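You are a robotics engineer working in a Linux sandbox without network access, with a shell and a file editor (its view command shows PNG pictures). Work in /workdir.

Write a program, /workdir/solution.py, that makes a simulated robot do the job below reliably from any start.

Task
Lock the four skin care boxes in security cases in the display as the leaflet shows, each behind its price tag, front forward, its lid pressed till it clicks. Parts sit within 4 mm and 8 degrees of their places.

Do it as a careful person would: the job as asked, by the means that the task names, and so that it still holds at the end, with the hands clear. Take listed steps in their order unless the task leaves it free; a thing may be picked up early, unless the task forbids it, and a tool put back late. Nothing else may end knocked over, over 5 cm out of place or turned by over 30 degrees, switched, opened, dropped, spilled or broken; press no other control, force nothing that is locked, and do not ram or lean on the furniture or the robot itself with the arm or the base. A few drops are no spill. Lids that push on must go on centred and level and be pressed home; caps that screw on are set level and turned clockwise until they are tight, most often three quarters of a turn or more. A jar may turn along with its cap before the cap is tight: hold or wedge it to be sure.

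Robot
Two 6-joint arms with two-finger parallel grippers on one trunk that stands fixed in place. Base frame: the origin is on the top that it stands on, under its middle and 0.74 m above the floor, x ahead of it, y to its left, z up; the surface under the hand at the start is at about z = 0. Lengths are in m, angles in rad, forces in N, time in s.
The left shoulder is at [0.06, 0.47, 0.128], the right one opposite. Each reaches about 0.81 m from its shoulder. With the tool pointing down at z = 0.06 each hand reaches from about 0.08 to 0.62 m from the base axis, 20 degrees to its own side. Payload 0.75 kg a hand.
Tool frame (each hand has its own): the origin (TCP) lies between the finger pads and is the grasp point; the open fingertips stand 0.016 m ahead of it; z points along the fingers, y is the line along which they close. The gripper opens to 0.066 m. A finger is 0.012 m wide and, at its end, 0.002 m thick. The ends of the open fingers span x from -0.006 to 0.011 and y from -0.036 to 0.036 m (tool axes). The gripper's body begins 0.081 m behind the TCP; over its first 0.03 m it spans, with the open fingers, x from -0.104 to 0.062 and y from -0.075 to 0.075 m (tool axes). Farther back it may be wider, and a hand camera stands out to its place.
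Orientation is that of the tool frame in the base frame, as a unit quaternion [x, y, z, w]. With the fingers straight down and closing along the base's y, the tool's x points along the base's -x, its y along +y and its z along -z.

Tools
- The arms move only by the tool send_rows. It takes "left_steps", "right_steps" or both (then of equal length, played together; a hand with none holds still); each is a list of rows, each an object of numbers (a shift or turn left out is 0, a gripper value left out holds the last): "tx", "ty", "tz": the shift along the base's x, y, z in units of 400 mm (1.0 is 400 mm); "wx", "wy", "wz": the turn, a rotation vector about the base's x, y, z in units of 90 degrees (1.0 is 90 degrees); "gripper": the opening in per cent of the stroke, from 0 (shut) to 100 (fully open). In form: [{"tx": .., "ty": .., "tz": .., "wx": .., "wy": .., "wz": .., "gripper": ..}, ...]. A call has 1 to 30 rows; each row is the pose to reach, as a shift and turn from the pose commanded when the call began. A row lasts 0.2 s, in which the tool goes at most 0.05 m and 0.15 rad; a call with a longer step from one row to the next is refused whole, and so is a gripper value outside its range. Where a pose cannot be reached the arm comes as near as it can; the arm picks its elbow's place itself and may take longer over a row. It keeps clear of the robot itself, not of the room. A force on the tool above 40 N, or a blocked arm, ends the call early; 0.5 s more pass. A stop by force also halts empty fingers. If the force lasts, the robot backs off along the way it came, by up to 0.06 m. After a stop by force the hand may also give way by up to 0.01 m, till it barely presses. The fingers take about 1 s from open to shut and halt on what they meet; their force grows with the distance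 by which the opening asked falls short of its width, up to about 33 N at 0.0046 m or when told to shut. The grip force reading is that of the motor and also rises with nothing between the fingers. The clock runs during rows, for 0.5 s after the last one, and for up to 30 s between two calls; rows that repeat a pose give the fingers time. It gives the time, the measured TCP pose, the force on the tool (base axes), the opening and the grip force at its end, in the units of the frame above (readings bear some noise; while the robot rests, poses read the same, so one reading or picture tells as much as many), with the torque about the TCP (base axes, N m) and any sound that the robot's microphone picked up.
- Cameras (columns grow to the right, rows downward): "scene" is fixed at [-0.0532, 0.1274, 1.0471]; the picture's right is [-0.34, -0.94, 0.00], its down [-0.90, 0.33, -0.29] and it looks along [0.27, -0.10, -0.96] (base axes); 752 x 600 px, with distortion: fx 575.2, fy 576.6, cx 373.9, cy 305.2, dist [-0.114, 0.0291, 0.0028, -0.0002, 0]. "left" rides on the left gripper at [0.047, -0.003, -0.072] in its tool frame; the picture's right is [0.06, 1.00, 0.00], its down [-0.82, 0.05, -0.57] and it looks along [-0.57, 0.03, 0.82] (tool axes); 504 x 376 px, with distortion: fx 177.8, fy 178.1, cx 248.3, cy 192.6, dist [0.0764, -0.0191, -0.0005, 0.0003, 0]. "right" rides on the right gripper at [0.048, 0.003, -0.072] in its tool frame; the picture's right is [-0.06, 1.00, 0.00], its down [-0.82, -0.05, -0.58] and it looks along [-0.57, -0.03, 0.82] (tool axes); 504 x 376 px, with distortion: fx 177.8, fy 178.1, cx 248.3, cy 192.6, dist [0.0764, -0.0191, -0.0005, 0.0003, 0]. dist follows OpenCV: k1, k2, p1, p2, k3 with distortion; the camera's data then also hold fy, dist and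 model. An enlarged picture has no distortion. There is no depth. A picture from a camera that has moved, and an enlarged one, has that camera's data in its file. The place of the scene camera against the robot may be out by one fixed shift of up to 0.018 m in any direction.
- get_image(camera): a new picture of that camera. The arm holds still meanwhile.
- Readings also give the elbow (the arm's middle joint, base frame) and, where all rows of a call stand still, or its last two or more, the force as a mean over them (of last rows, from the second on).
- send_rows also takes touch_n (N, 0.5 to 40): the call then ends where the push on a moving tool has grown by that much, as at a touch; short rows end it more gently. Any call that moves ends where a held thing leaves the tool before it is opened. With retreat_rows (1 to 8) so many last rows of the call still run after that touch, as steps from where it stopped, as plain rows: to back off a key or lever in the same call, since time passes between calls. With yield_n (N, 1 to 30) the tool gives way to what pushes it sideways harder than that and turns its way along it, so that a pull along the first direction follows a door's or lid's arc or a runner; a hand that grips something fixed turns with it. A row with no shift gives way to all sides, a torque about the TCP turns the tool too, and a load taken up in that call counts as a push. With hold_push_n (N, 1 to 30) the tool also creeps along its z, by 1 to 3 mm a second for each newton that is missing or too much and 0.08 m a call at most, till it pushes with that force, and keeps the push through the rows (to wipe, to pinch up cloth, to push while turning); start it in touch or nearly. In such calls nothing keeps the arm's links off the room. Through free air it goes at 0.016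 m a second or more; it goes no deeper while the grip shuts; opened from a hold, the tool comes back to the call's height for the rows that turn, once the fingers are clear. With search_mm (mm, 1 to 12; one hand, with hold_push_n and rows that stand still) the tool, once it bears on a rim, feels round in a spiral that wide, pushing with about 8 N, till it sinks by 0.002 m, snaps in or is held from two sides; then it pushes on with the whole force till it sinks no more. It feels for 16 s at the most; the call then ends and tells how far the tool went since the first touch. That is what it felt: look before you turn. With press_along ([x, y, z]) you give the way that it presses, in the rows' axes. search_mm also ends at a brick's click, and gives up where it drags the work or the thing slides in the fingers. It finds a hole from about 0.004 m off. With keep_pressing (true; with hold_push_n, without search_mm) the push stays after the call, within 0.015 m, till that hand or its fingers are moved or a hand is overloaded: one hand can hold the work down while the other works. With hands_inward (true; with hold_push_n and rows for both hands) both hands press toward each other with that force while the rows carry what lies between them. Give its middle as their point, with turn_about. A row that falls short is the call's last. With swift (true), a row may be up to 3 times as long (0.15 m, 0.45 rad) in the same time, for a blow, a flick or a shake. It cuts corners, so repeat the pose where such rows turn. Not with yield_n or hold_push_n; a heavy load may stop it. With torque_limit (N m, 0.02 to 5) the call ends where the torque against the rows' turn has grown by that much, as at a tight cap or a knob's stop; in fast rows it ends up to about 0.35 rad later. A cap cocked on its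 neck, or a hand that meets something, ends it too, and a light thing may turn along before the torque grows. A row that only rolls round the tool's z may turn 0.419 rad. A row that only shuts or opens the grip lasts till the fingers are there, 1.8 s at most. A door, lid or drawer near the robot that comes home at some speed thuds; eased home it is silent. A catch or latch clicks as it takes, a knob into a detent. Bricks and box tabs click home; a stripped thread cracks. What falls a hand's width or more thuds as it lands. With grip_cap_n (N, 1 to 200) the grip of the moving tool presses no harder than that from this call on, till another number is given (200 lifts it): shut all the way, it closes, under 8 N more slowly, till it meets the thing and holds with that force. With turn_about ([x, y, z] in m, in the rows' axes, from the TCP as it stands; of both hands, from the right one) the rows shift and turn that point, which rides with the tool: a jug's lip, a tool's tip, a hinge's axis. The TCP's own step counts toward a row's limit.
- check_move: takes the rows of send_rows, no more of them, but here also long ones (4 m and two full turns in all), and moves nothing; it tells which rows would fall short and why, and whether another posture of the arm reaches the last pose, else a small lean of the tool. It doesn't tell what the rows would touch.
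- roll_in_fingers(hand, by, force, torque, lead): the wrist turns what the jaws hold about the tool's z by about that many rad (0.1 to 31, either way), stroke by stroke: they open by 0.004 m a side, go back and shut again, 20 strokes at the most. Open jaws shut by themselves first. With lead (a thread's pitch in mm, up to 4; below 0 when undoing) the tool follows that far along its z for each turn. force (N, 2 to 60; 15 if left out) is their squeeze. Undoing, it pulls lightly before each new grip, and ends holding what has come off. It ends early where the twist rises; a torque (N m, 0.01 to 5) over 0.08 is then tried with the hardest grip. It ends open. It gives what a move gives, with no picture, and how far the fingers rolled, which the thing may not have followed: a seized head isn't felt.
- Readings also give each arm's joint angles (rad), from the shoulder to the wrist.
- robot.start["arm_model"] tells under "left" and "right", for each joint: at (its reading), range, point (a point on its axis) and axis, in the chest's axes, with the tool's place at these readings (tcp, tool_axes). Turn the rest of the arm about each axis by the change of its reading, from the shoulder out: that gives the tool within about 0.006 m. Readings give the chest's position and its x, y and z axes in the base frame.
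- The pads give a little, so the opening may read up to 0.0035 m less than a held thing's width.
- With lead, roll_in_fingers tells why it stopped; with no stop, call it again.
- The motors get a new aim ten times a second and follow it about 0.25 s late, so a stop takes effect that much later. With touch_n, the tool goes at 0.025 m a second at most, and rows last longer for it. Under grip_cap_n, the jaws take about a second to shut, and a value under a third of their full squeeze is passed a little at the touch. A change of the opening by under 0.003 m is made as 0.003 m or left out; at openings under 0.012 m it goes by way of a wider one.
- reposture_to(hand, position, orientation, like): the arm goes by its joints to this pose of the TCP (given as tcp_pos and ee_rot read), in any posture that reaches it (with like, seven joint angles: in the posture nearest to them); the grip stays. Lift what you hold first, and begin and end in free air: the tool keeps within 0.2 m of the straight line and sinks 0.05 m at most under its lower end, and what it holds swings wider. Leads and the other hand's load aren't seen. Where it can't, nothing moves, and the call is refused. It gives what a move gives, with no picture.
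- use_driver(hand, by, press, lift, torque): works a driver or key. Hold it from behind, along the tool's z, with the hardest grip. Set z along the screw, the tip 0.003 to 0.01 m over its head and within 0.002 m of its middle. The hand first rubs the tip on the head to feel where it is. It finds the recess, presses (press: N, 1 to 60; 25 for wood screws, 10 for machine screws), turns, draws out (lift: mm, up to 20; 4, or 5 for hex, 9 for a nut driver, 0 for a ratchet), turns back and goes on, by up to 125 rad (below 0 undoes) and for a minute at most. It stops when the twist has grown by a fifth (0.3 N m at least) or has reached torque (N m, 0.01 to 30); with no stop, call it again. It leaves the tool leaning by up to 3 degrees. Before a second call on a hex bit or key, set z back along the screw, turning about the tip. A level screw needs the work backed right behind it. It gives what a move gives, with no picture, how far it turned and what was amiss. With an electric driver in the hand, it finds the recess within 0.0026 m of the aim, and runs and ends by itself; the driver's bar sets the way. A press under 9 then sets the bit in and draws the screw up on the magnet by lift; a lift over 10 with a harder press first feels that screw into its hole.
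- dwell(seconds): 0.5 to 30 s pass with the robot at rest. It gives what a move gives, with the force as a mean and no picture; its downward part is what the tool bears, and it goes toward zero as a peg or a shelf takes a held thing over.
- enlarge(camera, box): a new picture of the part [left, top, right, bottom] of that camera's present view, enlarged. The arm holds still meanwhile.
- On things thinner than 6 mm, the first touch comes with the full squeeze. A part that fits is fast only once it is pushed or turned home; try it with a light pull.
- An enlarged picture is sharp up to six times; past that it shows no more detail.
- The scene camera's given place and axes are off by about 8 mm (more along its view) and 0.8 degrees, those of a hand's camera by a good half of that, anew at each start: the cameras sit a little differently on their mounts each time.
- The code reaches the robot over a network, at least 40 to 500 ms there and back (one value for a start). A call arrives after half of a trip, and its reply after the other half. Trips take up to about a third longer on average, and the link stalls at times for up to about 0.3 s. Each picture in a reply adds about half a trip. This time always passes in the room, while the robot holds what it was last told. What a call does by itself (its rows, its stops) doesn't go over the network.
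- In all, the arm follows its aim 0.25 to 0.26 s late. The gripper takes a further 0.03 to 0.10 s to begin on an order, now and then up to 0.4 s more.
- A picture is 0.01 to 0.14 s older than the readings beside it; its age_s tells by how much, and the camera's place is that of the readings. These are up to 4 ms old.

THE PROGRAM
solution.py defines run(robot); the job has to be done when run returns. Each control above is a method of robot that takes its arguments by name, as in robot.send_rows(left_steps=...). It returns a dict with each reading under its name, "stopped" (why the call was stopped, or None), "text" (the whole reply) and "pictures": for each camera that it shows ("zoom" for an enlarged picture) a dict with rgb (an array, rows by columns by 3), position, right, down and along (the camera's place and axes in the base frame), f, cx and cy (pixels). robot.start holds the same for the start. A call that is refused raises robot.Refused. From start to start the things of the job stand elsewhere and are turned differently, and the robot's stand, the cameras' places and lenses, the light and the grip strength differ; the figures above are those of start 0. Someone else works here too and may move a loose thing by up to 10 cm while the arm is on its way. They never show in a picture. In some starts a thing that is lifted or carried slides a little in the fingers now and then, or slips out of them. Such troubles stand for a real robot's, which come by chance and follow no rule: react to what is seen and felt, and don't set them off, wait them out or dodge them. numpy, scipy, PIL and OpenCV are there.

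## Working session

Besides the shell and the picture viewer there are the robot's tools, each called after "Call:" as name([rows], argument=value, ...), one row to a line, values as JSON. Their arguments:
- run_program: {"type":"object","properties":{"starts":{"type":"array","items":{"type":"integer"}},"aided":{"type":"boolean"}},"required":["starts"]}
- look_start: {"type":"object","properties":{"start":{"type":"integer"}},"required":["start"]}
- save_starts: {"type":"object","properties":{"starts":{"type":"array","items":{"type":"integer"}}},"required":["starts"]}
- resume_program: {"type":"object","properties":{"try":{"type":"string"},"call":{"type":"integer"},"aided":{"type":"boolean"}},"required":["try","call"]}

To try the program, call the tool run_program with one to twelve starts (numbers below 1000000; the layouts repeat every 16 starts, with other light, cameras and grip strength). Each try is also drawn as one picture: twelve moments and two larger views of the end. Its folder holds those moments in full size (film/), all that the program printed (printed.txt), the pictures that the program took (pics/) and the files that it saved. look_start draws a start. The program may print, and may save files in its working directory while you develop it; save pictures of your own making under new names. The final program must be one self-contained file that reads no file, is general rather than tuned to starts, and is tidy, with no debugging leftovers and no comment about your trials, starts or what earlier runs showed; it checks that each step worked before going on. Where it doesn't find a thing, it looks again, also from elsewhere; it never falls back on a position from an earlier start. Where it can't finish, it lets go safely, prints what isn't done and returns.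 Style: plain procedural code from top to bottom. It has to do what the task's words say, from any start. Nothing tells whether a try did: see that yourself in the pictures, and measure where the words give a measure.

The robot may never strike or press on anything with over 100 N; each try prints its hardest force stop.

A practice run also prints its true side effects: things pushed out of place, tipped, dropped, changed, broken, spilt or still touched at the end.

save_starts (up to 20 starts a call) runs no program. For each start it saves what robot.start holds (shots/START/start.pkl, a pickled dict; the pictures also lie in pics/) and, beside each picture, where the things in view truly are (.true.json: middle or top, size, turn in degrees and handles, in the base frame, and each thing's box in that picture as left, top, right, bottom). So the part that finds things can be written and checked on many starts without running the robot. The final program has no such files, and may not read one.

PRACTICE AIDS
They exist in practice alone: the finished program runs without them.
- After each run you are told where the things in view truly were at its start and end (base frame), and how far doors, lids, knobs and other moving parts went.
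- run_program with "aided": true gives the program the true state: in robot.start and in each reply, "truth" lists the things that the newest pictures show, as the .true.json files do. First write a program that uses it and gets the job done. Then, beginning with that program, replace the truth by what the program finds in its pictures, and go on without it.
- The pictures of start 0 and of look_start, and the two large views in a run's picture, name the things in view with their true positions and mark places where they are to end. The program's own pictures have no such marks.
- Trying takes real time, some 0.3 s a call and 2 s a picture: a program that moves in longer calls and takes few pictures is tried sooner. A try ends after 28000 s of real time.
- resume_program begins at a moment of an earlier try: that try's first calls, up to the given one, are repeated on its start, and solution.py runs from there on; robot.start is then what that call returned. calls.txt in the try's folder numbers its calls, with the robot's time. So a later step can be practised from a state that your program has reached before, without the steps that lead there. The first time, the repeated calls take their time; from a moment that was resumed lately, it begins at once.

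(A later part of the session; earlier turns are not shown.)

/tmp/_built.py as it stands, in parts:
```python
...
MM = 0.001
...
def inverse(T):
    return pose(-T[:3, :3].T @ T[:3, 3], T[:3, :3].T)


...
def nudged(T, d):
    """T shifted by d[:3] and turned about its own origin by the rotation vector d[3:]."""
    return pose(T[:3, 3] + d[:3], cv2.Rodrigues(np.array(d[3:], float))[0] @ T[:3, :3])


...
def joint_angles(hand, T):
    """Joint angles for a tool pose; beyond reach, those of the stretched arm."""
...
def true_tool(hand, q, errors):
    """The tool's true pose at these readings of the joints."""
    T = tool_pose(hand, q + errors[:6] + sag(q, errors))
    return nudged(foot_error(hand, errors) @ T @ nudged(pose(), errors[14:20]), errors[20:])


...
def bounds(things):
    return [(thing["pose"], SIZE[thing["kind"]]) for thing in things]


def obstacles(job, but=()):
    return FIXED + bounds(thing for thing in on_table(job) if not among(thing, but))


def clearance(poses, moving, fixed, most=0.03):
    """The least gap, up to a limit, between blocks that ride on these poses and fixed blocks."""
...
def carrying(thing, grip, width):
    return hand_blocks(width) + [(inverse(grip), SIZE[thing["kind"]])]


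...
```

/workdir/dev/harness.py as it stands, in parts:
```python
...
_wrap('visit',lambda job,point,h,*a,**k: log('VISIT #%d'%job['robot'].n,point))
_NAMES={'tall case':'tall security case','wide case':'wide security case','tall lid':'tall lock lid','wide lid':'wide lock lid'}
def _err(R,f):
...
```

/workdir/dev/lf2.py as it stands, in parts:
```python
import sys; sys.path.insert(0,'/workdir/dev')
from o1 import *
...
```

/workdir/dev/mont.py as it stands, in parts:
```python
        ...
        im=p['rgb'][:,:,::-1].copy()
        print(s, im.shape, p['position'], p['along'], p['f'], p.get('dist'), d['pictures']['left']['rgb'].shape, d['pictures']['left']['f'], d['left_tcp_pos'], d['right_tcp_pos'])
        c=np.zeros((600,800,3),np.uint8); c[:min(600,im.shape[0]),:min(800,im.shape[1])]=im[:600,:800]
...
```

View /workdir/runs/038_start126/film.png

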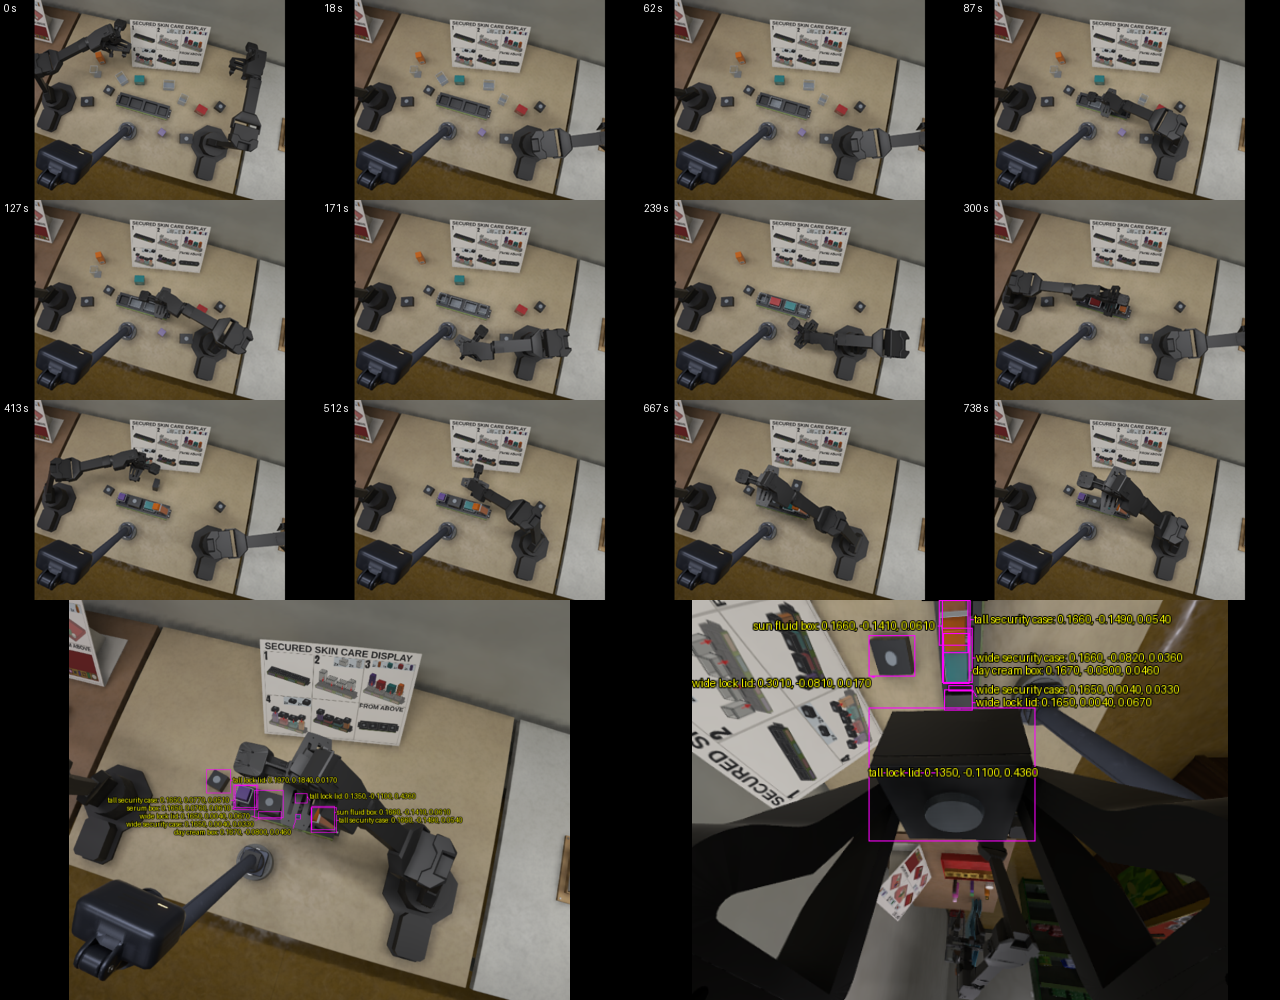

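```bash
cd /workdir && sed -n 111,188p runs/038_start126/log.txt | sed 's/ arm\[[^]]*\]//' | cut -c1-215
```

```text
PICK #366 t=346 wide lid [ 0.052 -0.328  0.017] right tilt 10 cost 1.5 slot 2 
  L080 #371 t=370 r ok 0.1s d:0.69/21 wl:0.91/78
  L081 #373 t=372 r ok 0.0s wl:0.88/70
  L082 #375 t=374 r ok 0.0s wl:0.87/71
  gripped 53.4 force 28
  SLID 0.6s [ -1.4  -0.0   1.1 | 0.91 -46.26  0.08]
  L083 #378 t=381 r ok 0.9s inhand[ -1.4  -0.0   1.1 | 0.96 -46.29  0.13] goal[ -2.1   6.3  50.2 |48.73 -1.25  0.03] d:0.54/85 s:0.89/29 sf:0.14/16 wl:0.46/27 tl:1.00/15 wc:0.00/11 tc:1.00/15 *wl:0.93/67
  TROUBLE the wide lid slid in the fingers
  L084 #381 t=385 r ok 0.3s inhand[ -0.0  -0.0   0.0 | 0.06  0.05  0.04] goal[ -0.1   7.8  83.7 |49.00 -1.36  0.04] d:0.65/79 s:0.88/25 sf:0.13/14 tl:0.95/16 wc:0.00/10 tc:0.16/14 tc:0.97/14 *wl:0.86/67
  L085 #383 t=389 r ok 0.7s inhand[  0.0   0.1   0.2 |-0.05  0.03 -0.32] goal[  3.1   0.1  13.4 |-0.21  0.29  0.37] d:0.59/45 dc:0.80/5 *wl:0.71/67
  L086 #387 t=396 r ok 0.3s d:0.32/58 dc:0.74/19 wl:0.94/16 tl:0.93/19 wl:0.92/85 wc:1.00/13
  PUT slot None [  2.0  -0.9   0.0 | 0.01 -0.00 -0.37]
VISIT #387 [ 0.302 -0.081  0.035]
  L087 #392 t=413 l ok 0.3s d:0.54/95 s:0.79/17 tl:1.00/19 wl:0.60/66 wl:1.00/34 tc:1.00/9
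PICK #392 t=413 wide lid [ 0.302 -0.08   0.035] right tilt 45 cost 5.7 DETOUR [ 0.34  -0.18   0.017] read
  L088 #396 t=428 r ok 0.3s d:0.49/92 s:0.79/10 nc:1.00/4 dc:0.84/24 wl:0.75/75 wl:0.79/54 wc:1.00/4
  L089 #398 t=431 r ok 0.2s d:0.27/81 nc:0.76/5 dc:0.38/8 wl:1.00/19 wl:0.78/59 wc:0.78/9
  gripped 53.6 force 27
  L090 #401 t=439 r ok 0.5s inhand[  0.5  -0.3   0.2 | 0.80  0.31  0.52] goal[ -0.5   0.3  13.8 | 0.91  0.27 -0.39] d:0.88/17 tl:0.76/12 *wl:0.69/56
  L091 #405 t=444 r ok 0.0s d:0.94/18 tl:0.81/20 wl:1.00/70
  PUT slot None [ -0.9   0.1   0.0 | 0.00  0.00  0.56]
PICK #435 t=444 wide lid [ 0.339 -0.18   0.017] right tilt -0 cost 0.0 slot 2 read
  L092 #438 t=460 r ok 0.1s d:0.51/56 s:0.73/12 tl:1.00/26 wl:0.85/82
  L093 #440 t=462 r ok 0.1s d:0.60/23 tl:1.00/9 wl:0.84/80
  gripped 53.4 force 28
  SLID 0.5s [ -0.4   0.0  -0.3 |-0.03 18.79  0.41]
  L094 #443 t=468 r ok 0.8s inhand[ -0.4   0.0  -0.3 |-0.01 18.79  0.47] goal[ -1.2   3.9  44.2 |-17.67 -0.26 -0.40] d:0.47/68 s:0.87/26 sf:0.00/7 wl:0.67/36 tl:0.93/12 tc:0.00/7 tc:0.94/13 *wl:0.87/75
  TROUBLE the wide lid slid in the fingers
  L095 #446 t=472 r ok 0.3s inhand[ -0.1  -0.0  -0.0 | 0.14  1.06 -0.01] goal[ -1.4   2.7  82.4 |-18.69 -0.32 -0.57] d:0.57/65 s:0.87/23 sf:0.12/10 wl:0.14/9 tl:1.00/14 tc:0.10/11 tc:0.95/13 *wl:0.93/74
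  L096 #448 t=478 r FAIL 0.0s inhand[  0.1   0.0  -0.0 | 0.04 -0.14 -0.16] goal[  0.7  -4.2  12.6 |-0.81  0.30  0.02] *wl:0.93/74
  L097 #452 t=483 r ok 0.0s wl:1.00/85
  PUT slot None [  1.7  -1.3   0.0 | 0.00  0.01 -0.50]
PICK #482 t=483 wide lid [ 0.302 -0.081  0.017] right tilt 0 cost 0.0 slot 2 read
  L098 #484 t=493 r ok 0.0s wl:1.00/82
  L099 #486 t=495 r ok 0.0s wl:0.99/80
  gripped 53.4 force 27
  SLID 0.5s [ -1.7   0.1   0.4 | 0.38 17.82  0.65]
  L100 #489 t=502 r ok 0.7s inhand[ -1.7   0.1   0.4 | 0.40 17.84  0.74] goal[ -0.3   5.4  43.5 |-16.99 -0.59 -0.87] d:0.52/64 s:0.86/27 sf:0.00/5 wl:0.78/37 tl:0.93/13 tc:0.94/13 *wl:0.84/76
  TROUBLE the wide lid slid in the fingers
  L101 #492 t=506 r ok 0.3s inhand[ -0.2  -0.0   0.1 | 0.07  1.06  0.00] goal[ -0.5   4.6  87.0 |-18.06 -0.25 -0.75] d:0.61/64 s:0.86/23 sf:0.20/9 tl:1.00/15 wc:0.00/11 tc:0.09/11 tc:0.94/13 *wl:0.92/75
  L102 #494 t=512 r FAIL 0.0s inhand[  0.1  -0.0  -0.1 |-0.02 -0.21 -0.13] goal[ -0.5  -1.0  11.8 |-0.35 -0.09  0.40] *wl:0.93/75
  L103 #498 t=518 r ok 0.0s wl:0.99/85
  PUT slot None [  0.3  -0.3  -0.0 | 0.00  0.01 -0.04]
PICK #528 t=518 tall lid [ 0.286 -0.476  0.017] right tilt -0 cost 0.0 slot 3 
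  L104 #530 t=530 r ok 0.0s tl:0.99/68
  L105 #532 t=532 r ok 0.0s tl:0.99/70
  L106 #534 t=534 r ok 0.0s tl:0.97/69
  gripped 47.3 force 28
  L107 #537 t=541 r ok 0.1s inhand[  0.1   0.0   0.1 | 0.08  0.57  0.19] goal[ -1.3  -0.2  37.2 |-0.66  0.93 -0.61] d:0.95/181 dc:0.91/26 sf:0.22/3 wl:0.74/58 wl:1.00/10 wc:0.95/18 *tl:0.96/59
  L108 #539 t=542 r ok 0.1s inhand[ -0.0   0.0   0.0 |-0.08 -0.05 -0.06] goal[  0.1   0.5  30.2 | 0.02  0.03 -0.24] d:0.94/187 dc:0.91/27 sf:0.24/4 wl:0.78/54 wl:1.00/11 wc:0.95/18 *tl:0.98/59
  L109 #541 t=544 r ok 0.1s inhand[ -0.0  -0.0   0.0 | 0.07  0.16 -0.02] goal[  0.1  -0.3  18.9 | 0.08  0.25 -0.01] d:0.97/182 dc:0.90/25 sf:0.23/4 wl:0.77/42 wl:1.00/12 wc:0.89/19 *tl:0.99/59
  L110 #543 t=546 r ok 0.1s inhand[  0.1   0.0  -0.1 |-0.13  0.90  0.03] goal[  0.8  -2.9  14.7 | 0.05  0.64  0.17] d:0.94/176 dc:0.94/25 sf:0.26/4 wl:0.72/35 wl:0.95/11 wc:0.95/19 *tl:0.95/60
  L111 #545 t=548 r ok 0.1s inhand[  0.1  -0.0  -0.2 |-0.23  1.80 -0.14] goal[  1.5  -3.3  14.3 | 0.19  1.52 -0.24] d:0.81/175 dc:0.90/28 sf:0.15/4 wl:0.61/33 wl:0.95/9 wc:0.90/20 *tl:0.94/61
  L112 #547 t=549 r ok 0.1s inhand[  0.0  -0.0  -0.3 |-0.37  1.83 -0.06] goal[  2.2  -3.1  14.2 | 0.26  1.61 -0.32] d:0.95/228 dc:0.83/31 sf:0.38/6 wl:0.66/32 wl:0.78/8 wc:0.86/21 *tl:0.93/61
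  L113 #549 t=551 r ok 0.1s inhand[  0.0  -0.0  -0.3 |-0.25  1.83 -0.01] goal[  2.1  -2.7  14.5 | 0.11  1.30 -0.28] d:0.89/127 dc:0.79/33 sf:0.15/8 wl:0.82/22 wl:1.00/5 wc:0.83/22 *tl:0.93/62
  L114 #551 t=553 r ok 0.2s inhand[ -0.0  -0.1  -0.4 |-0.16  2.78 -0.06] goal[  2.6  -1.9  15.2 | 0.21  2.37 -0.61] d:0.87/125 dc:0.80/32 sf:0.18/10 wl:0.85/20 wl:1.00/4 wc:0.73/22 tc:0.87/7 *tl:0.93/63
  L115 #553 t=554 r ok 0.1s inhand[ -0.1  -0.0  -0.6 |-0.05  0.62  0.05] goal[  0.8  -2.3  14.4 |-0.23  0.51 -0.09] d:0.87/124 dc:0.74/33 sf:0.24/11 wl:0.89/19 wl:1.00/3 wc:0.71/24 *tl:0.92/63
  L116 #555 t=556 r ok 0.3s inhand[  0.0   0.1  -0.1 | 0.09 -0.33 -0.10] goal[ -1.3   1.4  13.7 | 0.35 -0.06  0.24] d:0.88/129 dc:0.16/29 sf:0.09/10 wl:0.79/23 wl:0.84/6 wc:0.70/19 *tl:0.87/63
  L117 #557 t=558 r ok 0.3s inhand[ -0.0   0.0   0.1 | 0.12 -0.16  0.20] goal[ -1.0   0.4  12.8 | 0.18  0.13 -0.15] d:0.87/128 dc:0.20/29 sf:0.12/9 wl:0.82/21 wl:0.85/6 wc:0.72/19 *tl:0.90/63
  L118 #559 t=560 r ok 0.3s inhand[ -0.2  -0.4  -1.5 |-2.85  1.20  0.23] goal[  0.7  -0.4  10.9 | 4.30  1.18 -0.35] d:0.84/121 dc:0.27/32 sf:0.10/11 wl:0.85/21 wl:0.88/4 wc:0.68/19 *tl:0.91/63
  L119 #561 t=562 r ok 0.3s inhand[ -0.2  -0.2  -1.7 |-1.89  0.52  0.37] goal[  1.3  -0.8   9.6 | 6.61  1.49 -0.51] d:0.83/117 dc:0.35/33 sf:0.24/12 wl:0.89/18 wl:1.00/4 wc:0.48/21 *tl:0.94/64
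  TROUBLE the tall lid does not go in
  L120 #564 t=566 r ok 0.3s inhand[  0.0   0.0  -0.3 |-0.05 -0.14  0.09] goal[ -0.8   0.8  51.1 | 6.49  1.90 -0.42] d:0.82/140 dc:0.87/26 sf:0.21/13 wl:0.65/63 wc:0.70/22 tc:0.33/12 *tl:0.98/63
  L121 #566 t=571 r ok 0.2s inhand[  0.1   0.0   0.0 |-0.06  0.00 -0.08] goal[ -4.4   3.8  25.5 |-0.58  0.07  0.43] d:0.82/58 s:0.45/17 wl:0.51/15 tc:1.00/11 *tl:0.98/63
  L122 #568 t=573 r ok 0.1s inhand[ -0.0   0.0   0.0 | 0.02 -0.02 -0.04] goal[ -1.7   3.4  29.0 | 0.51  0.09  0.46] d:0.88/61 s:0.38/17 wl:0.53/15 tc:1.00/11 *tl:0.97/63
  L123 #570 t=574 r ok 0.2s inhand[  0.1   0.0  -0.0 |-0.01  0.07  0.01] goal[ -2.4  -0.7  26.9 |-0.73  0.32  0.27] d:0.84/57 s:0.13/13 wl:0.55/18 tc:1.00/9 *tl:0.91/63
  L124 #572 t=576 r ok 0.1s inhand[ -0.0  -0.0   0.0 | 0.04 -0.11 -0.05] goal[ -1.3   2.7  27.9 | 0.41  0.25 -0.03] d:0.88/62 s:0.37/16 wl:0.52/15 tc:1.00/11 *tl:0.97/63
  L125 #574 t=578 r ok 0.1s inhand[  0.0  -0.0  -0.0 |-0.05  0.08 -0.00] goal[ -0.3  -3.1  26.4 |-0.61  0.33 -0.13] d:0.97/44 s:0.07/10 wl:0.77/20 *tl:0.89/63
  L126 #576 t=579 r ok 0.2s inhand[  0.0   0.0  -0.0 | 0.06 -0.03  0.02] goal[ -5.0   4.6  29.9 | 1.02  0.17  0.41] d:0.78/61 s:0.27/18 wl:0.49/15 tc:1.00/12 *tl:0.97/63
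  L127 #578 t=581 r ok 0.2s inhand[ -0.0   0.0   0.0 | 0.03 -0.05  0.01] goal[  0.2  -1.3  29.3 |-0.31  0.19 -0.23] d:0.86/60 s:0.19/12 wl:0.62/18 tc:1.00/9 *tl:0.92/63
  L128 #580 t=583 r ok 0.2s inhand[  0.0  -0.0  -0.0 | 0.06 -0.00 -0.02] goal[  1.5   1.1   8.3 |-0.93  0.04 -0.08] d:0.87/59 s:0.11/10 wl:0.62/17 *tl:1.00/63
  L129 #582 t=585 r ok 0.1s inhand[ -0.1   0.1   0.1 |-0.14 -0.16  0.22] goal[  0.8   0.1   9.4 | 0.31  0.15 -0.08] d:0.95/45 s:0.11/12 wl:0.74/19 *tl:1.00/63
  SLID 0.4s [ -0.6   0.1  -0.5 | 1.81  7.85  0.52]
  L130 #584 t=587 r ok 0.6s inhand[ -0.6   0.0  -0.5 | 1.90  7.81  0.59] goal[ -1.3   2.0   2.0 |-7.31 -1.46 -1.59] d:0.83/52 s:0.15/10 wl:0.64/17 *tl:1.00/62
  TROUBLE the tall lid slid in the fingers
  L131 #587 t=591 r ok 0.1s inhand[  0.0   0.0   0.0 | 0.01 -0.12 -0.10] goal[ -2.3   5.7  55.1 |-6.54 -1.54 -0.91] d:0.91/69 s:0.39/17 wl:0.41/13 tc:1.00/17 *tl:0.94/62
  TROUBLE no way to move the tall lid
  L132 #590 t=594 r ok 0.1s inhand[ -0.0   0.0   0.0 | 0.05 -0.04 -0.03] goal[ -2.9   6.0  56.7 |-7.37 -1.43 -0.89] d:0.93/68 s:0.42/17 wl:0.52/14 tc:1.00/14 *tl:0.96/62
```

```bash
cd /workdir && sed -n 81,110p runs/038_start126/log.txt | sed 's/ arm\[[^]]*\]//' | cut -c1-215; cat > dev/tt.py <<'EOF'
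import sys,pickle,glob,numpy as np
r,a,b=sys.argv[1],int(sys.argv[2]),int(sys.argv[3]); last={}
for k in range(a,b+1):
    truth=pickle.load(open('/workdir/runs/%s/looks/%03d.pkl'%(r,k),'rb'))[4] or []
    out=[]
    for t in truth:
        if any(n in t['name'] for n in sys.argv[4:]):
            out.append('%s%s/%s'%(''.join(w[0] for w in t['name'].split()),np.round(np.array(t['centre'])*1000).astype(int).tolist(),t.get('tilt','')))
    print(k,*out)
EOF
python dev/tt.py 038_start126 60 84 'tall sec' sun
```

```text
PICK #237 t=255 sun fluid [0.371 0.299 0.048] left tilt -36 cost 2.9 slot 3 read
  L058 #241 t=270 l ok 0.0s sf:1.00/53 wl:1.00/50 tl:0.85/11
  L059 #243 t=272 l ok 0.0s sf:1.00/51 wl:1.00/51
  L060 #245 t=274 l ok 0.0s sf:0.97/73 wl:1.00/37
  gripped 33.1 force 28
  L061 #249 t=285 l ok 0.1s inhand[  0.3  -0.2   0.6 | 0.37 -0.48 -0.38] goal[ -4.2   0.0  92.6 |-0.33  0.76 -0.38] d:1.00/12 wl:0.78/39 tc:1.00/4 *sf:0.93/60
  L062 #251 t=287 l ok 0.1s inhand[  0.0  -0.1  -0.2 | 0.30 -0.07  0.29] goal[  0.2   0.7  83.8 | 0.41 -0.03 -0.36] d:0.96/20 wl:0.77/39 tc:1.00/9 *sf:0.99/60
  L063 #253 t=288 l ok 0.1s inhand[  0.1  -0.0  -0.2 | 0.25 -0.07  0.19] goal[  0.4   1.0  81.8 | 0.49  0.13 -0.52] d:0.96/21 wl:0.78/39 tc:0.91/11 *sf:0.99/60
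  L064 #255 t=290 l ok 0.1s inhand[ -0.1   0.0  -0.0 |-0.30 -0.08 -0.20] goal[  1.4  -2.0  87.6 |-0.29  0.03  0.13] d:1.00/14 wl:0.78/40 tc:1.00/8 *sf:0.99/60
  L065 #257 t=292 l ok 0.1s inhand[ -0.0   0.0   0.2 | 0.01  0.12 -0.02] goal[  0.9   1.2  87.0 | 0.69  0.00  0.09] d:0.91/19 wl:0.78/39 tc:1.00/9 *sf:0.99/60
  L066 #259 t=293 l ok 0.1s inhand[  0.0  -0.1  -0.2 | 0.13 -0.12  0.06] goal[ -0.4   0.4  89.2 | 0.27  0.18 -0.34] d:0.94/16 wl:0.77/39 tc:1.00/8 *sf:0.99/60
  L067 #261 t=295 l ok 0.1s inhand[  0.1   0.1  -0.0 |-0.21  0.12 -0.09] goal[  0.7   0.2  76.9 | 0.39 -0.01 -0.29] d:0.90/19 wl:0.77/39 tc:0.87/15 *sf:0.99/60
  L068 #265 t=300 l ok 0.1s d:0.98/41 sf:0.90/52 tl:0.98/12 wl:0.94/27 tc:1.00/21
  PUT slot 3 [ -0.6   0.4  -0.1 | 0.00  0.00  0.37]
PICK #309 t=300 wide lid [0.096 0.288 0.016] left tilt 1 cost 0.0 slot 1 
  L069 #311 t=316 l ok 0.1s d:0.75/89 s:0.51/27 nc:0.28/10 wl:1.00/82 tl:1.00/46 wl:0.74/7 tc:0.91/8
  L070 #313 t=318 l ok 0.1s d:0.74/90 s:0.51/28 nc:0.18/8 wl:0.90/81 tl:1.00/46 wl:0.84/6 tc:0.91/9
  L071 #315 t=320 l ok 0.1s d:0.75/76 s:0.62/10 wl:0.98/79 tl:0.98/57
  gripped 53.4 force 28
  L072 #318 t=327 l ok 0.1s inhand[  0.1  -0.1  -0.3 | 0.60  0.44  0.12] goal[  0.2  -0.4  36.3 | 0.97  0.66 -0.37] d:0.97/77 s:0.29/13 dc:1.00/15 sf:0.93/31 tl:0.99/21 wl:0.63/24 tc:1.00/14 *wl:0.90/73
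  L073 #320 t=329 l ok 0.1s inhand[ -0.0  -0.0   0.0 | 0.07 -0.05 -0.01] goal[  0.3  -2.1  31.1 |-0.53  0.33  0.27] d:0.88/76 dc:0.95/16 sf:0.93/32 tl:0.98/21 wl:0.62/23 tc:1.00/13 wc:1.00/6 *wl:0.96/73
  L074 #322 t=330 l ok 0.1s inhand[  0.0   0.0  -0.0 |-0.03  0.10  0.01] goal[ -0.8   2.0  31.0 | 0.45 -0.05  0.25] d:0.89/80 s:0.30/17 dc:0.95/17 sf:0.94/32 tl:0.98/21 wl:0.62/24 tc:1.00/13 *wl:0.84/73
  L075 #324 t=332 l ok 0.1s inhand[ -0.0  -0.0   0.0 | 0.01 -0.09 -0.02] goal[ -0.1   0.6  31.3 |-0.17  0.11  0.24] d:0.88/80 s:0.25/13 dc:0.95/17 sf:0.93/32 tl:0.98/21 wl:0.62/23 tc:0.97/13 *wl:0.91/73
  L076 #326 t=334 l ok 0.1s inhand[  0.0  -0.0  -0.0 | 0.03  0.10 -0.01] goal[ -0.1   0.1  16.1 | 0.29  0.25  0.25] d:0.89/77 s:0.15/11 dc:0.69/23 sf:0.93/33 tl:0.96/22 wl:0.60/24 tc:1.00/14 *wl:0.82/73
  L077 #328 t=336 l ok 0.5s inhand[  0.0  -0.0  -0.0 | 0.11 -0.06 -0.01] goal[ -0.0   0.2  12.2 | 0.11 -0.04  0.00] d:0.90/78 s:0.10/10 dc:0.69/23 sf:0.90/33 tl:0.95/22 wl:0.61/24 tc:1.00/14 *wl:0.73/73
  L078 #330 t=338 l ok 0.5s inhand[  0.0  -0.1  -0.0 | 0.07  0.06 -0.07] goal[ -0.8   0.4   1.9 | 0.02 -0.07  0.01] d:0.87/75 dc:0.94/29 sf:0.91/27 tl:0.85/22 wl:0.59/26 wc:1.00/8 tc:1.00/14 *wl:0.71/73
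   #332 t=342 send_rows   heard: snap
  PRESS [ 3  0 20] [ 9 -1 33]* [-8  0  4]
  L079 #336 t=346 l ok 0.1s d:0.90/158 dc:0.82/29 sf:0.93/30 tl:1.00/20 wl:0.72/81 wl:0.69/30 wc:1.00/20
  PUT slot 1 [  0.0  -0.4   0.0 | 0.00  0.00  0.40]
60 tsc[165, 76, 51]/0 tsc[165, -158, 51]/0 sfb[369, 295, 49]/0
61 tsc[165, 76, 51]/0 tsc[165, -158, 51]/0 sfb[162, -157, 155]/1
62 tsc[165, 76, 51]/0 tsc[165, -158, 51]/0 sfb[167, -156, 146]/1
63 tsc[165, 76, 51]/0 tsc[165, -158, 51]/0 sfb[167, -156, 144]/1
64 tsc[165, 76, 51]/0 tsc[165, -158, 51]/0 sfb[168, -159, 149]/0
65 tsc[165, 76, 51]/0 tsc[165, -158, 51]/0 sfb[168, -156, 149]/1
66 tsc[165, 76, 51]/0 tsc[165, -158, 51]/0 sfb[166, -157, 151]/0
67 tsc[165, 76, 51]/0 tsc[165, -158, 51]/0 sfb[166, -157, 139]/0
68 tsc[165, 76, 51]/0 tsc[165, -158, 51]/0 sfb[165, -157, 61]/0
69 tsc[165, 76, 51]/0 tsc[165, -158, 51]/0 sfb[165, -157, 61]/0
70 tsc[165, 76, 51]/0 tsc[165, -158, 51]/0 sfb[165, -157, 61]/0
71 tsc[165, 76, 51]/0 tsc[165, -158, 51]/0 sfb[165, -157, 61]/0
72 tsc[165, 76, 51]/0 tsc[165, -158, 51]/0 sfb[165, -157, 61]/0
73 tsc[165, 76, 51]/0 tsc[165, -158, 51]/0 sfb[165, -157, 61]/0
74 tsc[165, 76, 51]/0 tsc[165, -158, 51]/0 sfb[165, -157, 61]/0
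75 tsc[165, 76, 51]/0 tsc[165, -158, 51]/0 sfb[165, -157, 61]/0
76 tsc[165, 76, 51]/0 tsc[165, -158, 51]/0 sfb[165, -157, 61]/0
77 tsc[165, 76, 51]/0 tsc[165, -158, 51]/0 sfb[165, -157, 61]/0
78 tsc[165, 76, 51]/0 tsc[165, -158, 51]/0 sfb[165, -157, 61]/0
79 tsc[165, 76, 51]/0 tsc[165, -158, 51]/0 sfb[165, -157, 61]/0
80 tsc[165, 76, 51]/0 tsc[165, -158, 51]/0 sfb[165, -157, 61]/0
81 tsc[165, 76, 51]/0 tsc[165, -158, 51]/0 sfb[165, -157, 61]/0
82 tsc[165, 76, 51]/0 tsc[165, -158, 51]/0 sfb[165, -157, 61]/0
83 tsc[165, 76, 51]/0 tsc[166, -152, 57]/41 sfb[165, -145, 63]/41
84 tsc[165, 76, 51]/0 tsc[166, -151, 56]/38 sfb[165, -144, 63]/38
```

```bash
cd /workdir && cat > /tmp/t.py <<'EOF'
import sys; sys.path.insert(0,'/workdir/dev')
from lib import *
M=pickle.load(open('runs/038_start126/moves.pkl','rb'))
st,hand,P,focus,truth=pickle.load(open('runs/038_start126/looks/083.pkl','rb')); job=pickle.loads(st); arm=job[hand]
st2=pickle.loads(pickle.load(open('runs/038_start126/looks/082.pkl','rb'))[0]); cmd=st2[hand]['command']
sf=[t for t in job['things'] if t['kind']=='sun fluid']
for n,name,kw,r in M:
    if 376<=n<=377:
        print(n,r['clock'],r['right_tcp_pos'],r['right_force'],r.get('heard'))
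        for row in kw['right_steps']:
            T=nudged(cmd,np.array([row[k] for k in('tx','ty','tz','wx','wy','wz')])*np.repeat([0.4,np.pi/2],3))
            q=joint_angles(hand,T); TT=true_tool(hand,q,arm['errors'])
            print(T[:3,3],'q',q.round(2),'lid',(TT@inverse(arm['grip']))[:3,3],'gap all %.1f sf %.1f'%(clearance([TT],carrying(arm['load'],arm['grip'],arm['width']),obstacles(job),0.06)/MM,clearance([TT],carrying(arm['load'],arm['grip'],arm['width']),bounds(sf),0.06)/MM))
        cmd=T
print([ (t['name'],t['centre'],t.get('tilt')) for t in truth if 'wide lock' in t['name']])
EOF
python /tmp/t.py
```

```text
376 375.9 [0.0434, -0.3167, 0.0259] [-0.6, 3.8, 1.4] None
[ 0.044 -0.315  0.028] q [ 1.7  -0.33  2.65 -0.03  0.94 -0.12] lid [ 0.051 -0.326  0.019] gap all 1.8 sf 57.5
377 380.6 [0.1585, -0.069, 0.127] [0.3, 12.4, 20.7] None
[ 0.043 -0.31   0.053] q [ 1.7  -0.39  2.6  -0.03  1.05 -0.12] lid [ 0.05  -0.321  0.044] gap all 24.3 sf 56.8
[ 0.043 -0.312  0.082] q [ 1.7  -0.47  2.54 -0.02  1.19 -0.12] lid [ 0.05  -0.322  0.074] gap all 34.9 sf 60.0
[ 0.043 -0.313  0.112] q [ 1.71 -0.53  2.47 -0.02  1.32 -0.13] lid [ 0.051 -0.323  0.104] gap all 34.1 sf 60.0
[ 0.043 -0.314  0.142] q [ 1.71 -0.57  2.39 -0.02  1.44 -0.13] lid [ 0.05  -0.324  0.133] gap all 33.4 sf 60.0
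[ 0.043 -0.314  0.152] q [ 1.71 -0.58  2.36 -0.02  1.48 -0.13] lid [ 0.05  -0.324  0.144] gap all 33.1 sf 60.0
[ 0.058 -0.305  0.164] q [ 1.62 -0.55  2.3  -0.03  1.52 -0.17] lid [ 0.065 -0.316  0.156] gap all 42.0 sf 60.0
[ 0.082 -0.285  0.173] q [ 1.5  -0.48  2.22 -0.04  1.52 -0.24] lid [ 0.088 -0.295  0.165] gap all 60.0 sf 60.0
[ 0.102 -0.259  0.176] q [ 1.42 -0.39  2.14 -0.05  1.5  -0.29] lid [ 0.108 -0.269  0.167] gap all 60.0 sf 60.0
[ 0.12  -0.232  0.176] q [ 1.37 -0.29  2.05 -0.06  1.48 -0.31] lid [ 0.126 -0.242  0.167] gap all 41.7 sf 41.7
[ 0.135 -0.203  0.174] q [ 1.34 -0.18  1.96 -0.06  1.47 -0.32] lid [ 0.14  -0.213  0.165] gap all 39.0 sf 39.0
[ 0.147 -0.173  0.171] q [ 1.32 -0.08  1.86 -0.06  1.47 -0.32] lid [ 0.152 -0.183  0.162] gap all 35.5 sf 35.5
[ 0.155 -0.144  0.167] q [ 1.32  0.03  1.75 -0.05  1.48 -0.3 ] lid [ 0.16  -0.154  0.158] gap all 31.1 sf 31.1
[ 0.158 -0.112  0.161] q [ 1.33  0.13  1.63 -0.05  1.49 -0.28] lid [ 0.164 -0.122  0.152] gap all 25.2 sf 25.2
[ 0.16  -0.081  0.153] q [ 1.34  0.24  1.51 -0.04  1.51 -0.24] lid [ 0.166 -0.091  0.144] gap all 17.1 sf 17.1
[ 0.16 -0.07  0.15] q [ 1.35  0.28  1.47 -0.04  1.51 -0.23] lid [ 0.166 -0.081  0.141] gap all 23.8 sf 23.8
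[ 0.16  -0.073  0.124] q [ 1.34  0.29  1.54 -0.04  1.44 -0.23] lid [ 0.165 -0.084  0.115] gap all 17.1 sf 20.6
[ 0.16  -0.073  0.114] q [ 1.34  0.3   1.56 -0.04  1.41 -0.23] lid [ 0.165 -0.084  0.105] gap all 13.9 sf 20.6
[ 0.16  -0.073  0.114] q [ 1.34  0.3   1.56 -0.04  1.41 -0.23] lid [ 0.165 -0.084  0.105] gap all 13.9 sf 20.6
[('wide lock lid', [0.165, 0.004, 0.067], 0), ('wide lock lid', [0.164, -0.078, 0.117], 48)]
```

```bash
cd /workdir && wc -l src/* && cat build.sh && cat src/00_head* src/10_models*
```

```text
    82 src/00_head.py
   156 src/10_models.py
   243 src/20_vision.py
   233 src/25_search.py
   172 src/27_fallen.py
    52 src/30_arm.py
    91 src/35_motion.py
   236 src/40_eyes.py
   340 src/50_plan.py
   234 src/60_act.py
   150 src/70_find.py
   118 src/90_main.py
  2107 total
#!/bin/sh
cd /workdir
if [ "$1" = final ]; then cat src/*.py > solution.py; else cat src/*.py $2 dev/harness.py > solution.py; fi
python -m py_compile solution.py && wc -l solution.py
"""Lock four skin care boxes in security cases in a display.

Order of work, as on the leaflet: cases into the pockets, boxes into the cases, lids pressed on.
Places come from fitting edge models of the parts to the pictures.  The scene camera finds
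the parts; the hand camera then measures the hand, the held part and its place before every grip
and every insertion.
"""
import itertools

import cv2
import numpy as np
from scipy.spatial.transform import Rotation

MM = 0.001
DEG = np.pi / 180
HANDS = ("left", "right")
UP = np.array([0.0, 0.0, 1.0])
STROKE = 0.066
SHOULDER = {"left": np.array([0.06, 0.47, 0.128]), "right": np.array([0.06, -0.47, 0.128])}


class Trouble(Exception):
    """A step did not work."""


# ---------------------------------------------------------------- poses

def rot_x(a):
    c, s = np.cos(a), np.sin(a)
    return np.array([[1.0, 0, 0], [0, c, -s], [0, s, c]])


def rot_y(a):
    c, s = np.cos(a), np.sin(a)
    return np.array([[c, 0, s], [0, 1.0, 0], [-s, 0, c]])


def rot_z(a):
    c, s = np.cos(a), np.sin(a)
    return np.array([[c, -s, 0], [s, c, 0], [0, 0, 1.0]])


def pose(p=(0, 0, 0), R=np.eye(3)):
    T = np.eye(4)
    T[:3, :3] = R
    T[:3, 3] = p
    return T


def inverse(T):
    return pose(-T[:3, :3].T @ T[:3, 3], T[:3, :3].T)


def place(T, points):
    return np.asarray(points) @ T[:3, :3].T + T[:3, 3]


def shifted(T, by):
    return pose(T[:3, 3] + by, T[:3, :3])


def nudged(T, d):
    """T shifted by d[:3] and turned about its own origin by the rotation vector d[3:]."""
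    return pose(T[:3, 3] + d[:3], cv2.Rodrigues(np.array(d[3:], float))[0] @ T[:3, :3])


def offset(A, B):
    """The nudge that takes B to A."""
    return np.r_[A[:3, 3] - B[:3, 3], Rotation.from_matrix(A[:3, :3] @ B[:3, :3].T).as_rotvec()]


def spread(shift_mm, turn_deg):
    """Covariance of a nudge from its standard deviations."""
    return np.diag(np.r_[np.ones(3) * shift_mm * MM, np.ones(3) * turn_deg * DEG] ** 2)


def norm(v):
    return np.linalg.norm(v, axis=-1)


def unit(v):
    return v / (norm(v)[..., None] + 1e-12)


# ---------------------------------------------------------------- shapes of the things
# A thing's frame lies in the middle of its bounding box, z up, its front towards -y.

SIZE = {name: np.array(size) * MM for name, size in {
    "tall case": (42, 42, 86), "wide case": (64, 48, 50),
    "tall lid": (48, 48, 34), "wide lid": (70, 54, 34),
    "serum": (34, 34, 98), "night cream": (56, 40, 62),
    "day cream": (56, 40, 62), "sun fluid": (34, 34, 98),
    "display": (305, 80.2, 26), "leaflet": (420.5, 300.7, 3)}.items()}
BOXES = ("serum", "night cream", "day cream", "sun fluid")
CASE_FLOOR, CASE_WALL, CASE_BAND, LID_KNOB, POCKET_FLOOR, BOX_FOOT = np.array([3, 1.3, 7, 3, 8, 4]) * MM
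# The display's pockets from the robot's left to its right: place along the display, size, box.
POCKETS = ((-117.4 * MM, "tall", "serum"), (-44.15 * MM, "wide", "night cream"),
           (44.15 * MM, "wide", "day cream"), (117.4 * MM, "tall", "sun fluid"))
# A finger's outline as its hand's camera sees it, in tool axes, with y counted from its pad.
FINGER = np.array([(-25.2, 6.5, -50.1), (-2.2, 0.4, 16.9), (8.5, 0.1, 15.1), (19.2, 22.5, -36.7)]) * MM

# The middle of the pads in tool axes.
PAD = np.array([3, 0, 8]) * MM

# Weights on red, green and blue under which a material stands out from what lies round it.
LIGHT = np.array([0.33, 0.34, 0.33])
CLEAR = np.array([-0.9, 0.0, 1.5])
GREY = np.array([-1.0, 0.0, 1.25])
RIM = np.array([-0.35, 0.2, 1.0])
GREEN = np.array([-0.3, 1.0, -0.7])
TINT = {"serum": np.array([-0.1, -0.9, 0.8]), "night cream": np.array([0.5, -0.9, -0.1]),
        "day cream": np.array([-1.0, 0.3, 0.4]), "sun fluid": np.array([0.8, -0.3, -0.8])}


def edge(a, b, inward, normal, other, outline, crease=(0, 0, 0), width=0.0):
    """An edge of the face with this normal; other is the normal of the face beyond it.

    outline and crease weigh the colours where that other face is turned away and where it is seen.
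    With a width, it is a thin line and not a step.
    """
    return np.r_[a, b, inward, normal, other, outline, crease, width]


def block_edges(middle, size, colour):
    edges = []
    for i, j in itertools.permutations(range(3), 2):
        ei, ej, ek = np.eye(3)[[i, j, 3 - i - j]]
        for si, sj in itertools.product((-1, 1), repeat=2):
            m = middle + (si * ei + sj * ej) * size / 2
            edges.append(edge(m - ek * size / 2, m + ek * size / 2, -sj * ej, si * ei, sj * ej, colour, LIGHT))
    return edges


def outline_edges(corners, colour, normal=UP, width=0.0):
    middle = np.mean(corners, axis=0)
    return [edge(a, b, unit(middle - (a + b) / 2), normal, -normal, colour, width=width)
            for a, b in zip(corners, np.roll(corners, 1, axis=0))]


def prism_edges(corners, height, colour):
    """The upper and the lower edge of each side of a prism; its corners run anticlockwise."""
    edges = []
    for a, b in zip(corners, np.roll(corners, -1, axis=0)):
        out = unit(np.cross(b - a, UP))
        edges += [edge(a + UP * height, b + UP * height, -out, UP, out, colour), edge(a, b, UP, out, -UP, colour)]
    return edges


def rectangle(x, y, z, half_x, half_y):
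    return np.array([[x + i * half_x, y + j * half_y, z] for i, j in ((-1, -1), (1, -1), (1, 1), (-1, 1))])


def circle(x, y, z, radius, n):
    a = np.arange(n) * 2 * np.pi / n
    radius = radius / np.cos(np.pi / n)
    return np.c_[x + radius * np.cos(a), y + radius * np.sin(a), np.full(n, z)]


def finger_outline(side, opening):
    return (FINGER + [0, opening / 2, 0]) * [1, side, 1]


def shape_from(edges, blocks):
    """A shape: samples every few millimetres along its edges, and its opaque blocks (middle, size)."""
    edges = np.array(edges)
    count = np.maximum(1, (norm(edges[:, 3:6] - edges[:, :3]) - 2 * MM) // (4 * MM)).astype(int)
    number = np.repeat(np.arange(len(edges)), count)
    e = edges[number]
    share = np.concatenate([(np.arange(n) + 1.0) / (n + 1) for n in count])[:, None]
    return dict(point=e[:, :3] + share * (e[:, 3:6] - e[:, :3]), along=unit(e[:, 3:6] - e[:, :3]),
                inward=e[:, 6:9], normal=e[:, 9:12], other=e[:, 12:15], outline=e[:, 15:18],
                crease=e[:, 18:21], width=e[:, 21], number=number, blocks=blocks)


def build_shape(kind):
    size = SIZE[kind]
    top = size[2] / 2
    if kind in BOXES:
        blocks = [(np.zeros(3), size)]
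        edges = block_edges(*blocks[0], TINT[kind])
    elif kind.endswith("lid"):
        blocks = [(-UP * LID_KNOB / 2, size - UP * LID_KNOB)]
        edges = block_edges(*blocks[0], -LIGHT) + outline_edges(circle(0, 0, top, 11 * MM, 20), LIGHT)
    elif kind.endswith("case"):
        blocks = [(UP * (CASE_FLOOR / 2 - top), np.r_[size[:2], CASE_FLOOR])]
        edges = block_edges(*blocks[0], CLEAR)
        edges += outline_edges(rectangle(0, 0, top, *(size[:2] / 2 - 0.2 * MM)), RIM, width=1.3 * MM)
    elif kind == "leaflet":
        blocks = [(np.zeros(3), size)]
        edges = outline_edges(rectangle(0, 0, top, *size[:2] / 2), LIGHT)
    else:
        rail = np.array([size[0], 3.75 * MM, 27.3 * MM])
        blocks = [(np.zeros(3), size), (np.array([0, -size[1] - rail[1], rail[2] - size[2]]) / 2, rail)]
        edges = block_edges(*blocks[0], -LIGHT) + [e for e in block_edges(*blocks[1], GREEN) if e[5] > 0]
        for x, form, _ in POCKETS:
            edges += outline_edges(rectangle(x, 0, top, *(SIZE[form + " case"][:2] / 2 + 4.25 * MM)), -LIGHT)
        tab = np.array([14, 49.6, 2]) * MM
        for side in (-1, 1):
            edges += block_edges(np.array([side * (size[0] + tab[0]), 0, tab[2] - size[2]]) / 2, tab, -LIGHT)
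    return shape_from(edges, blocks)


def side_on_case(kind):
    """A case that is seen from the side shows only its floor and the band round its mouth."""
    size, blocks = SIZE[kind], SHAPE[kind]["blocks"]
    edges = block_edges(*blocks[0], GREY)
    for i, side in itertools.product((0, 1), (-1, 1)):
        across = np.eye(3)[i]
        band = np.r_[size[:2], CASE_BAND] * (1 - across) + across * CASE_WALL
        middle = UP * (size[2] - CASE_BAND) / 2 + side * across * (size - CASE_WALL) / 2
        edges += [e for e in block_edges(middle, band, GREY) if e[1 - i] != e[4 - i]]
    return shape_from(edges, blocks)


def stand_shape():
    """What stands fixed on the table, in the base frame: the arms' plates with what they bear, and the foot of the post."""
    half = np.array([(102.3, 42.4, 0), (42.4, 102.3, 0), (-42.4, 102.3, 0), (-90, 54.5, 0), (-177, 54.5, 0), (-197, 34.5, 0)]) * MM
    edges, blocks = prism_edges(circle(0, 0, 0, 49.3 * MM, 16), 0, np.array([-0.8, -0.3, 0.3]))[1::2], []
    for foot in [SHOULDER[hand] * [1, 1, 0] for hand in HANDS]:
        edges += prism_edges(np.r_[half, half[::-1] * [1, -1, 1]] + foot, 9 * MM, -LIGHT)
        blocks += [(foot + (0, 0, 0.04), np.array([0.125, 0.125, 0.08])), (foot + (-0.129, 0, 0.028), np.array([0.122, 0.082, 0.056]))]
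    return shape_from(edges, blocks)


def upright(T):
    return T[2, 2] > 0.9


def side_on(thing, eye):
    """Whether a thing is a fallen case that is seen from the side."""
    T = thing["pose"]
    return bool(thing.get("tumbled") and "case" in thing["kind"] and unit(eye - T[:3, 3]) @ T[:3, 2] < 0.75)


SHAPE = {kind: build_shape(kind) for kind in SIZE}
SHAPE.update({kind + " side on": side_on_case(kind) for kind in ("tall case", "wide case")})
SHAPE["fingers"] = shape_from([e for side in (-1, 1) for e in outline_edges(finger_outline(side, STROKE), -LIGHT, -UP)[1:]], [])
SHAPE["stand"] = stand_shape()
```

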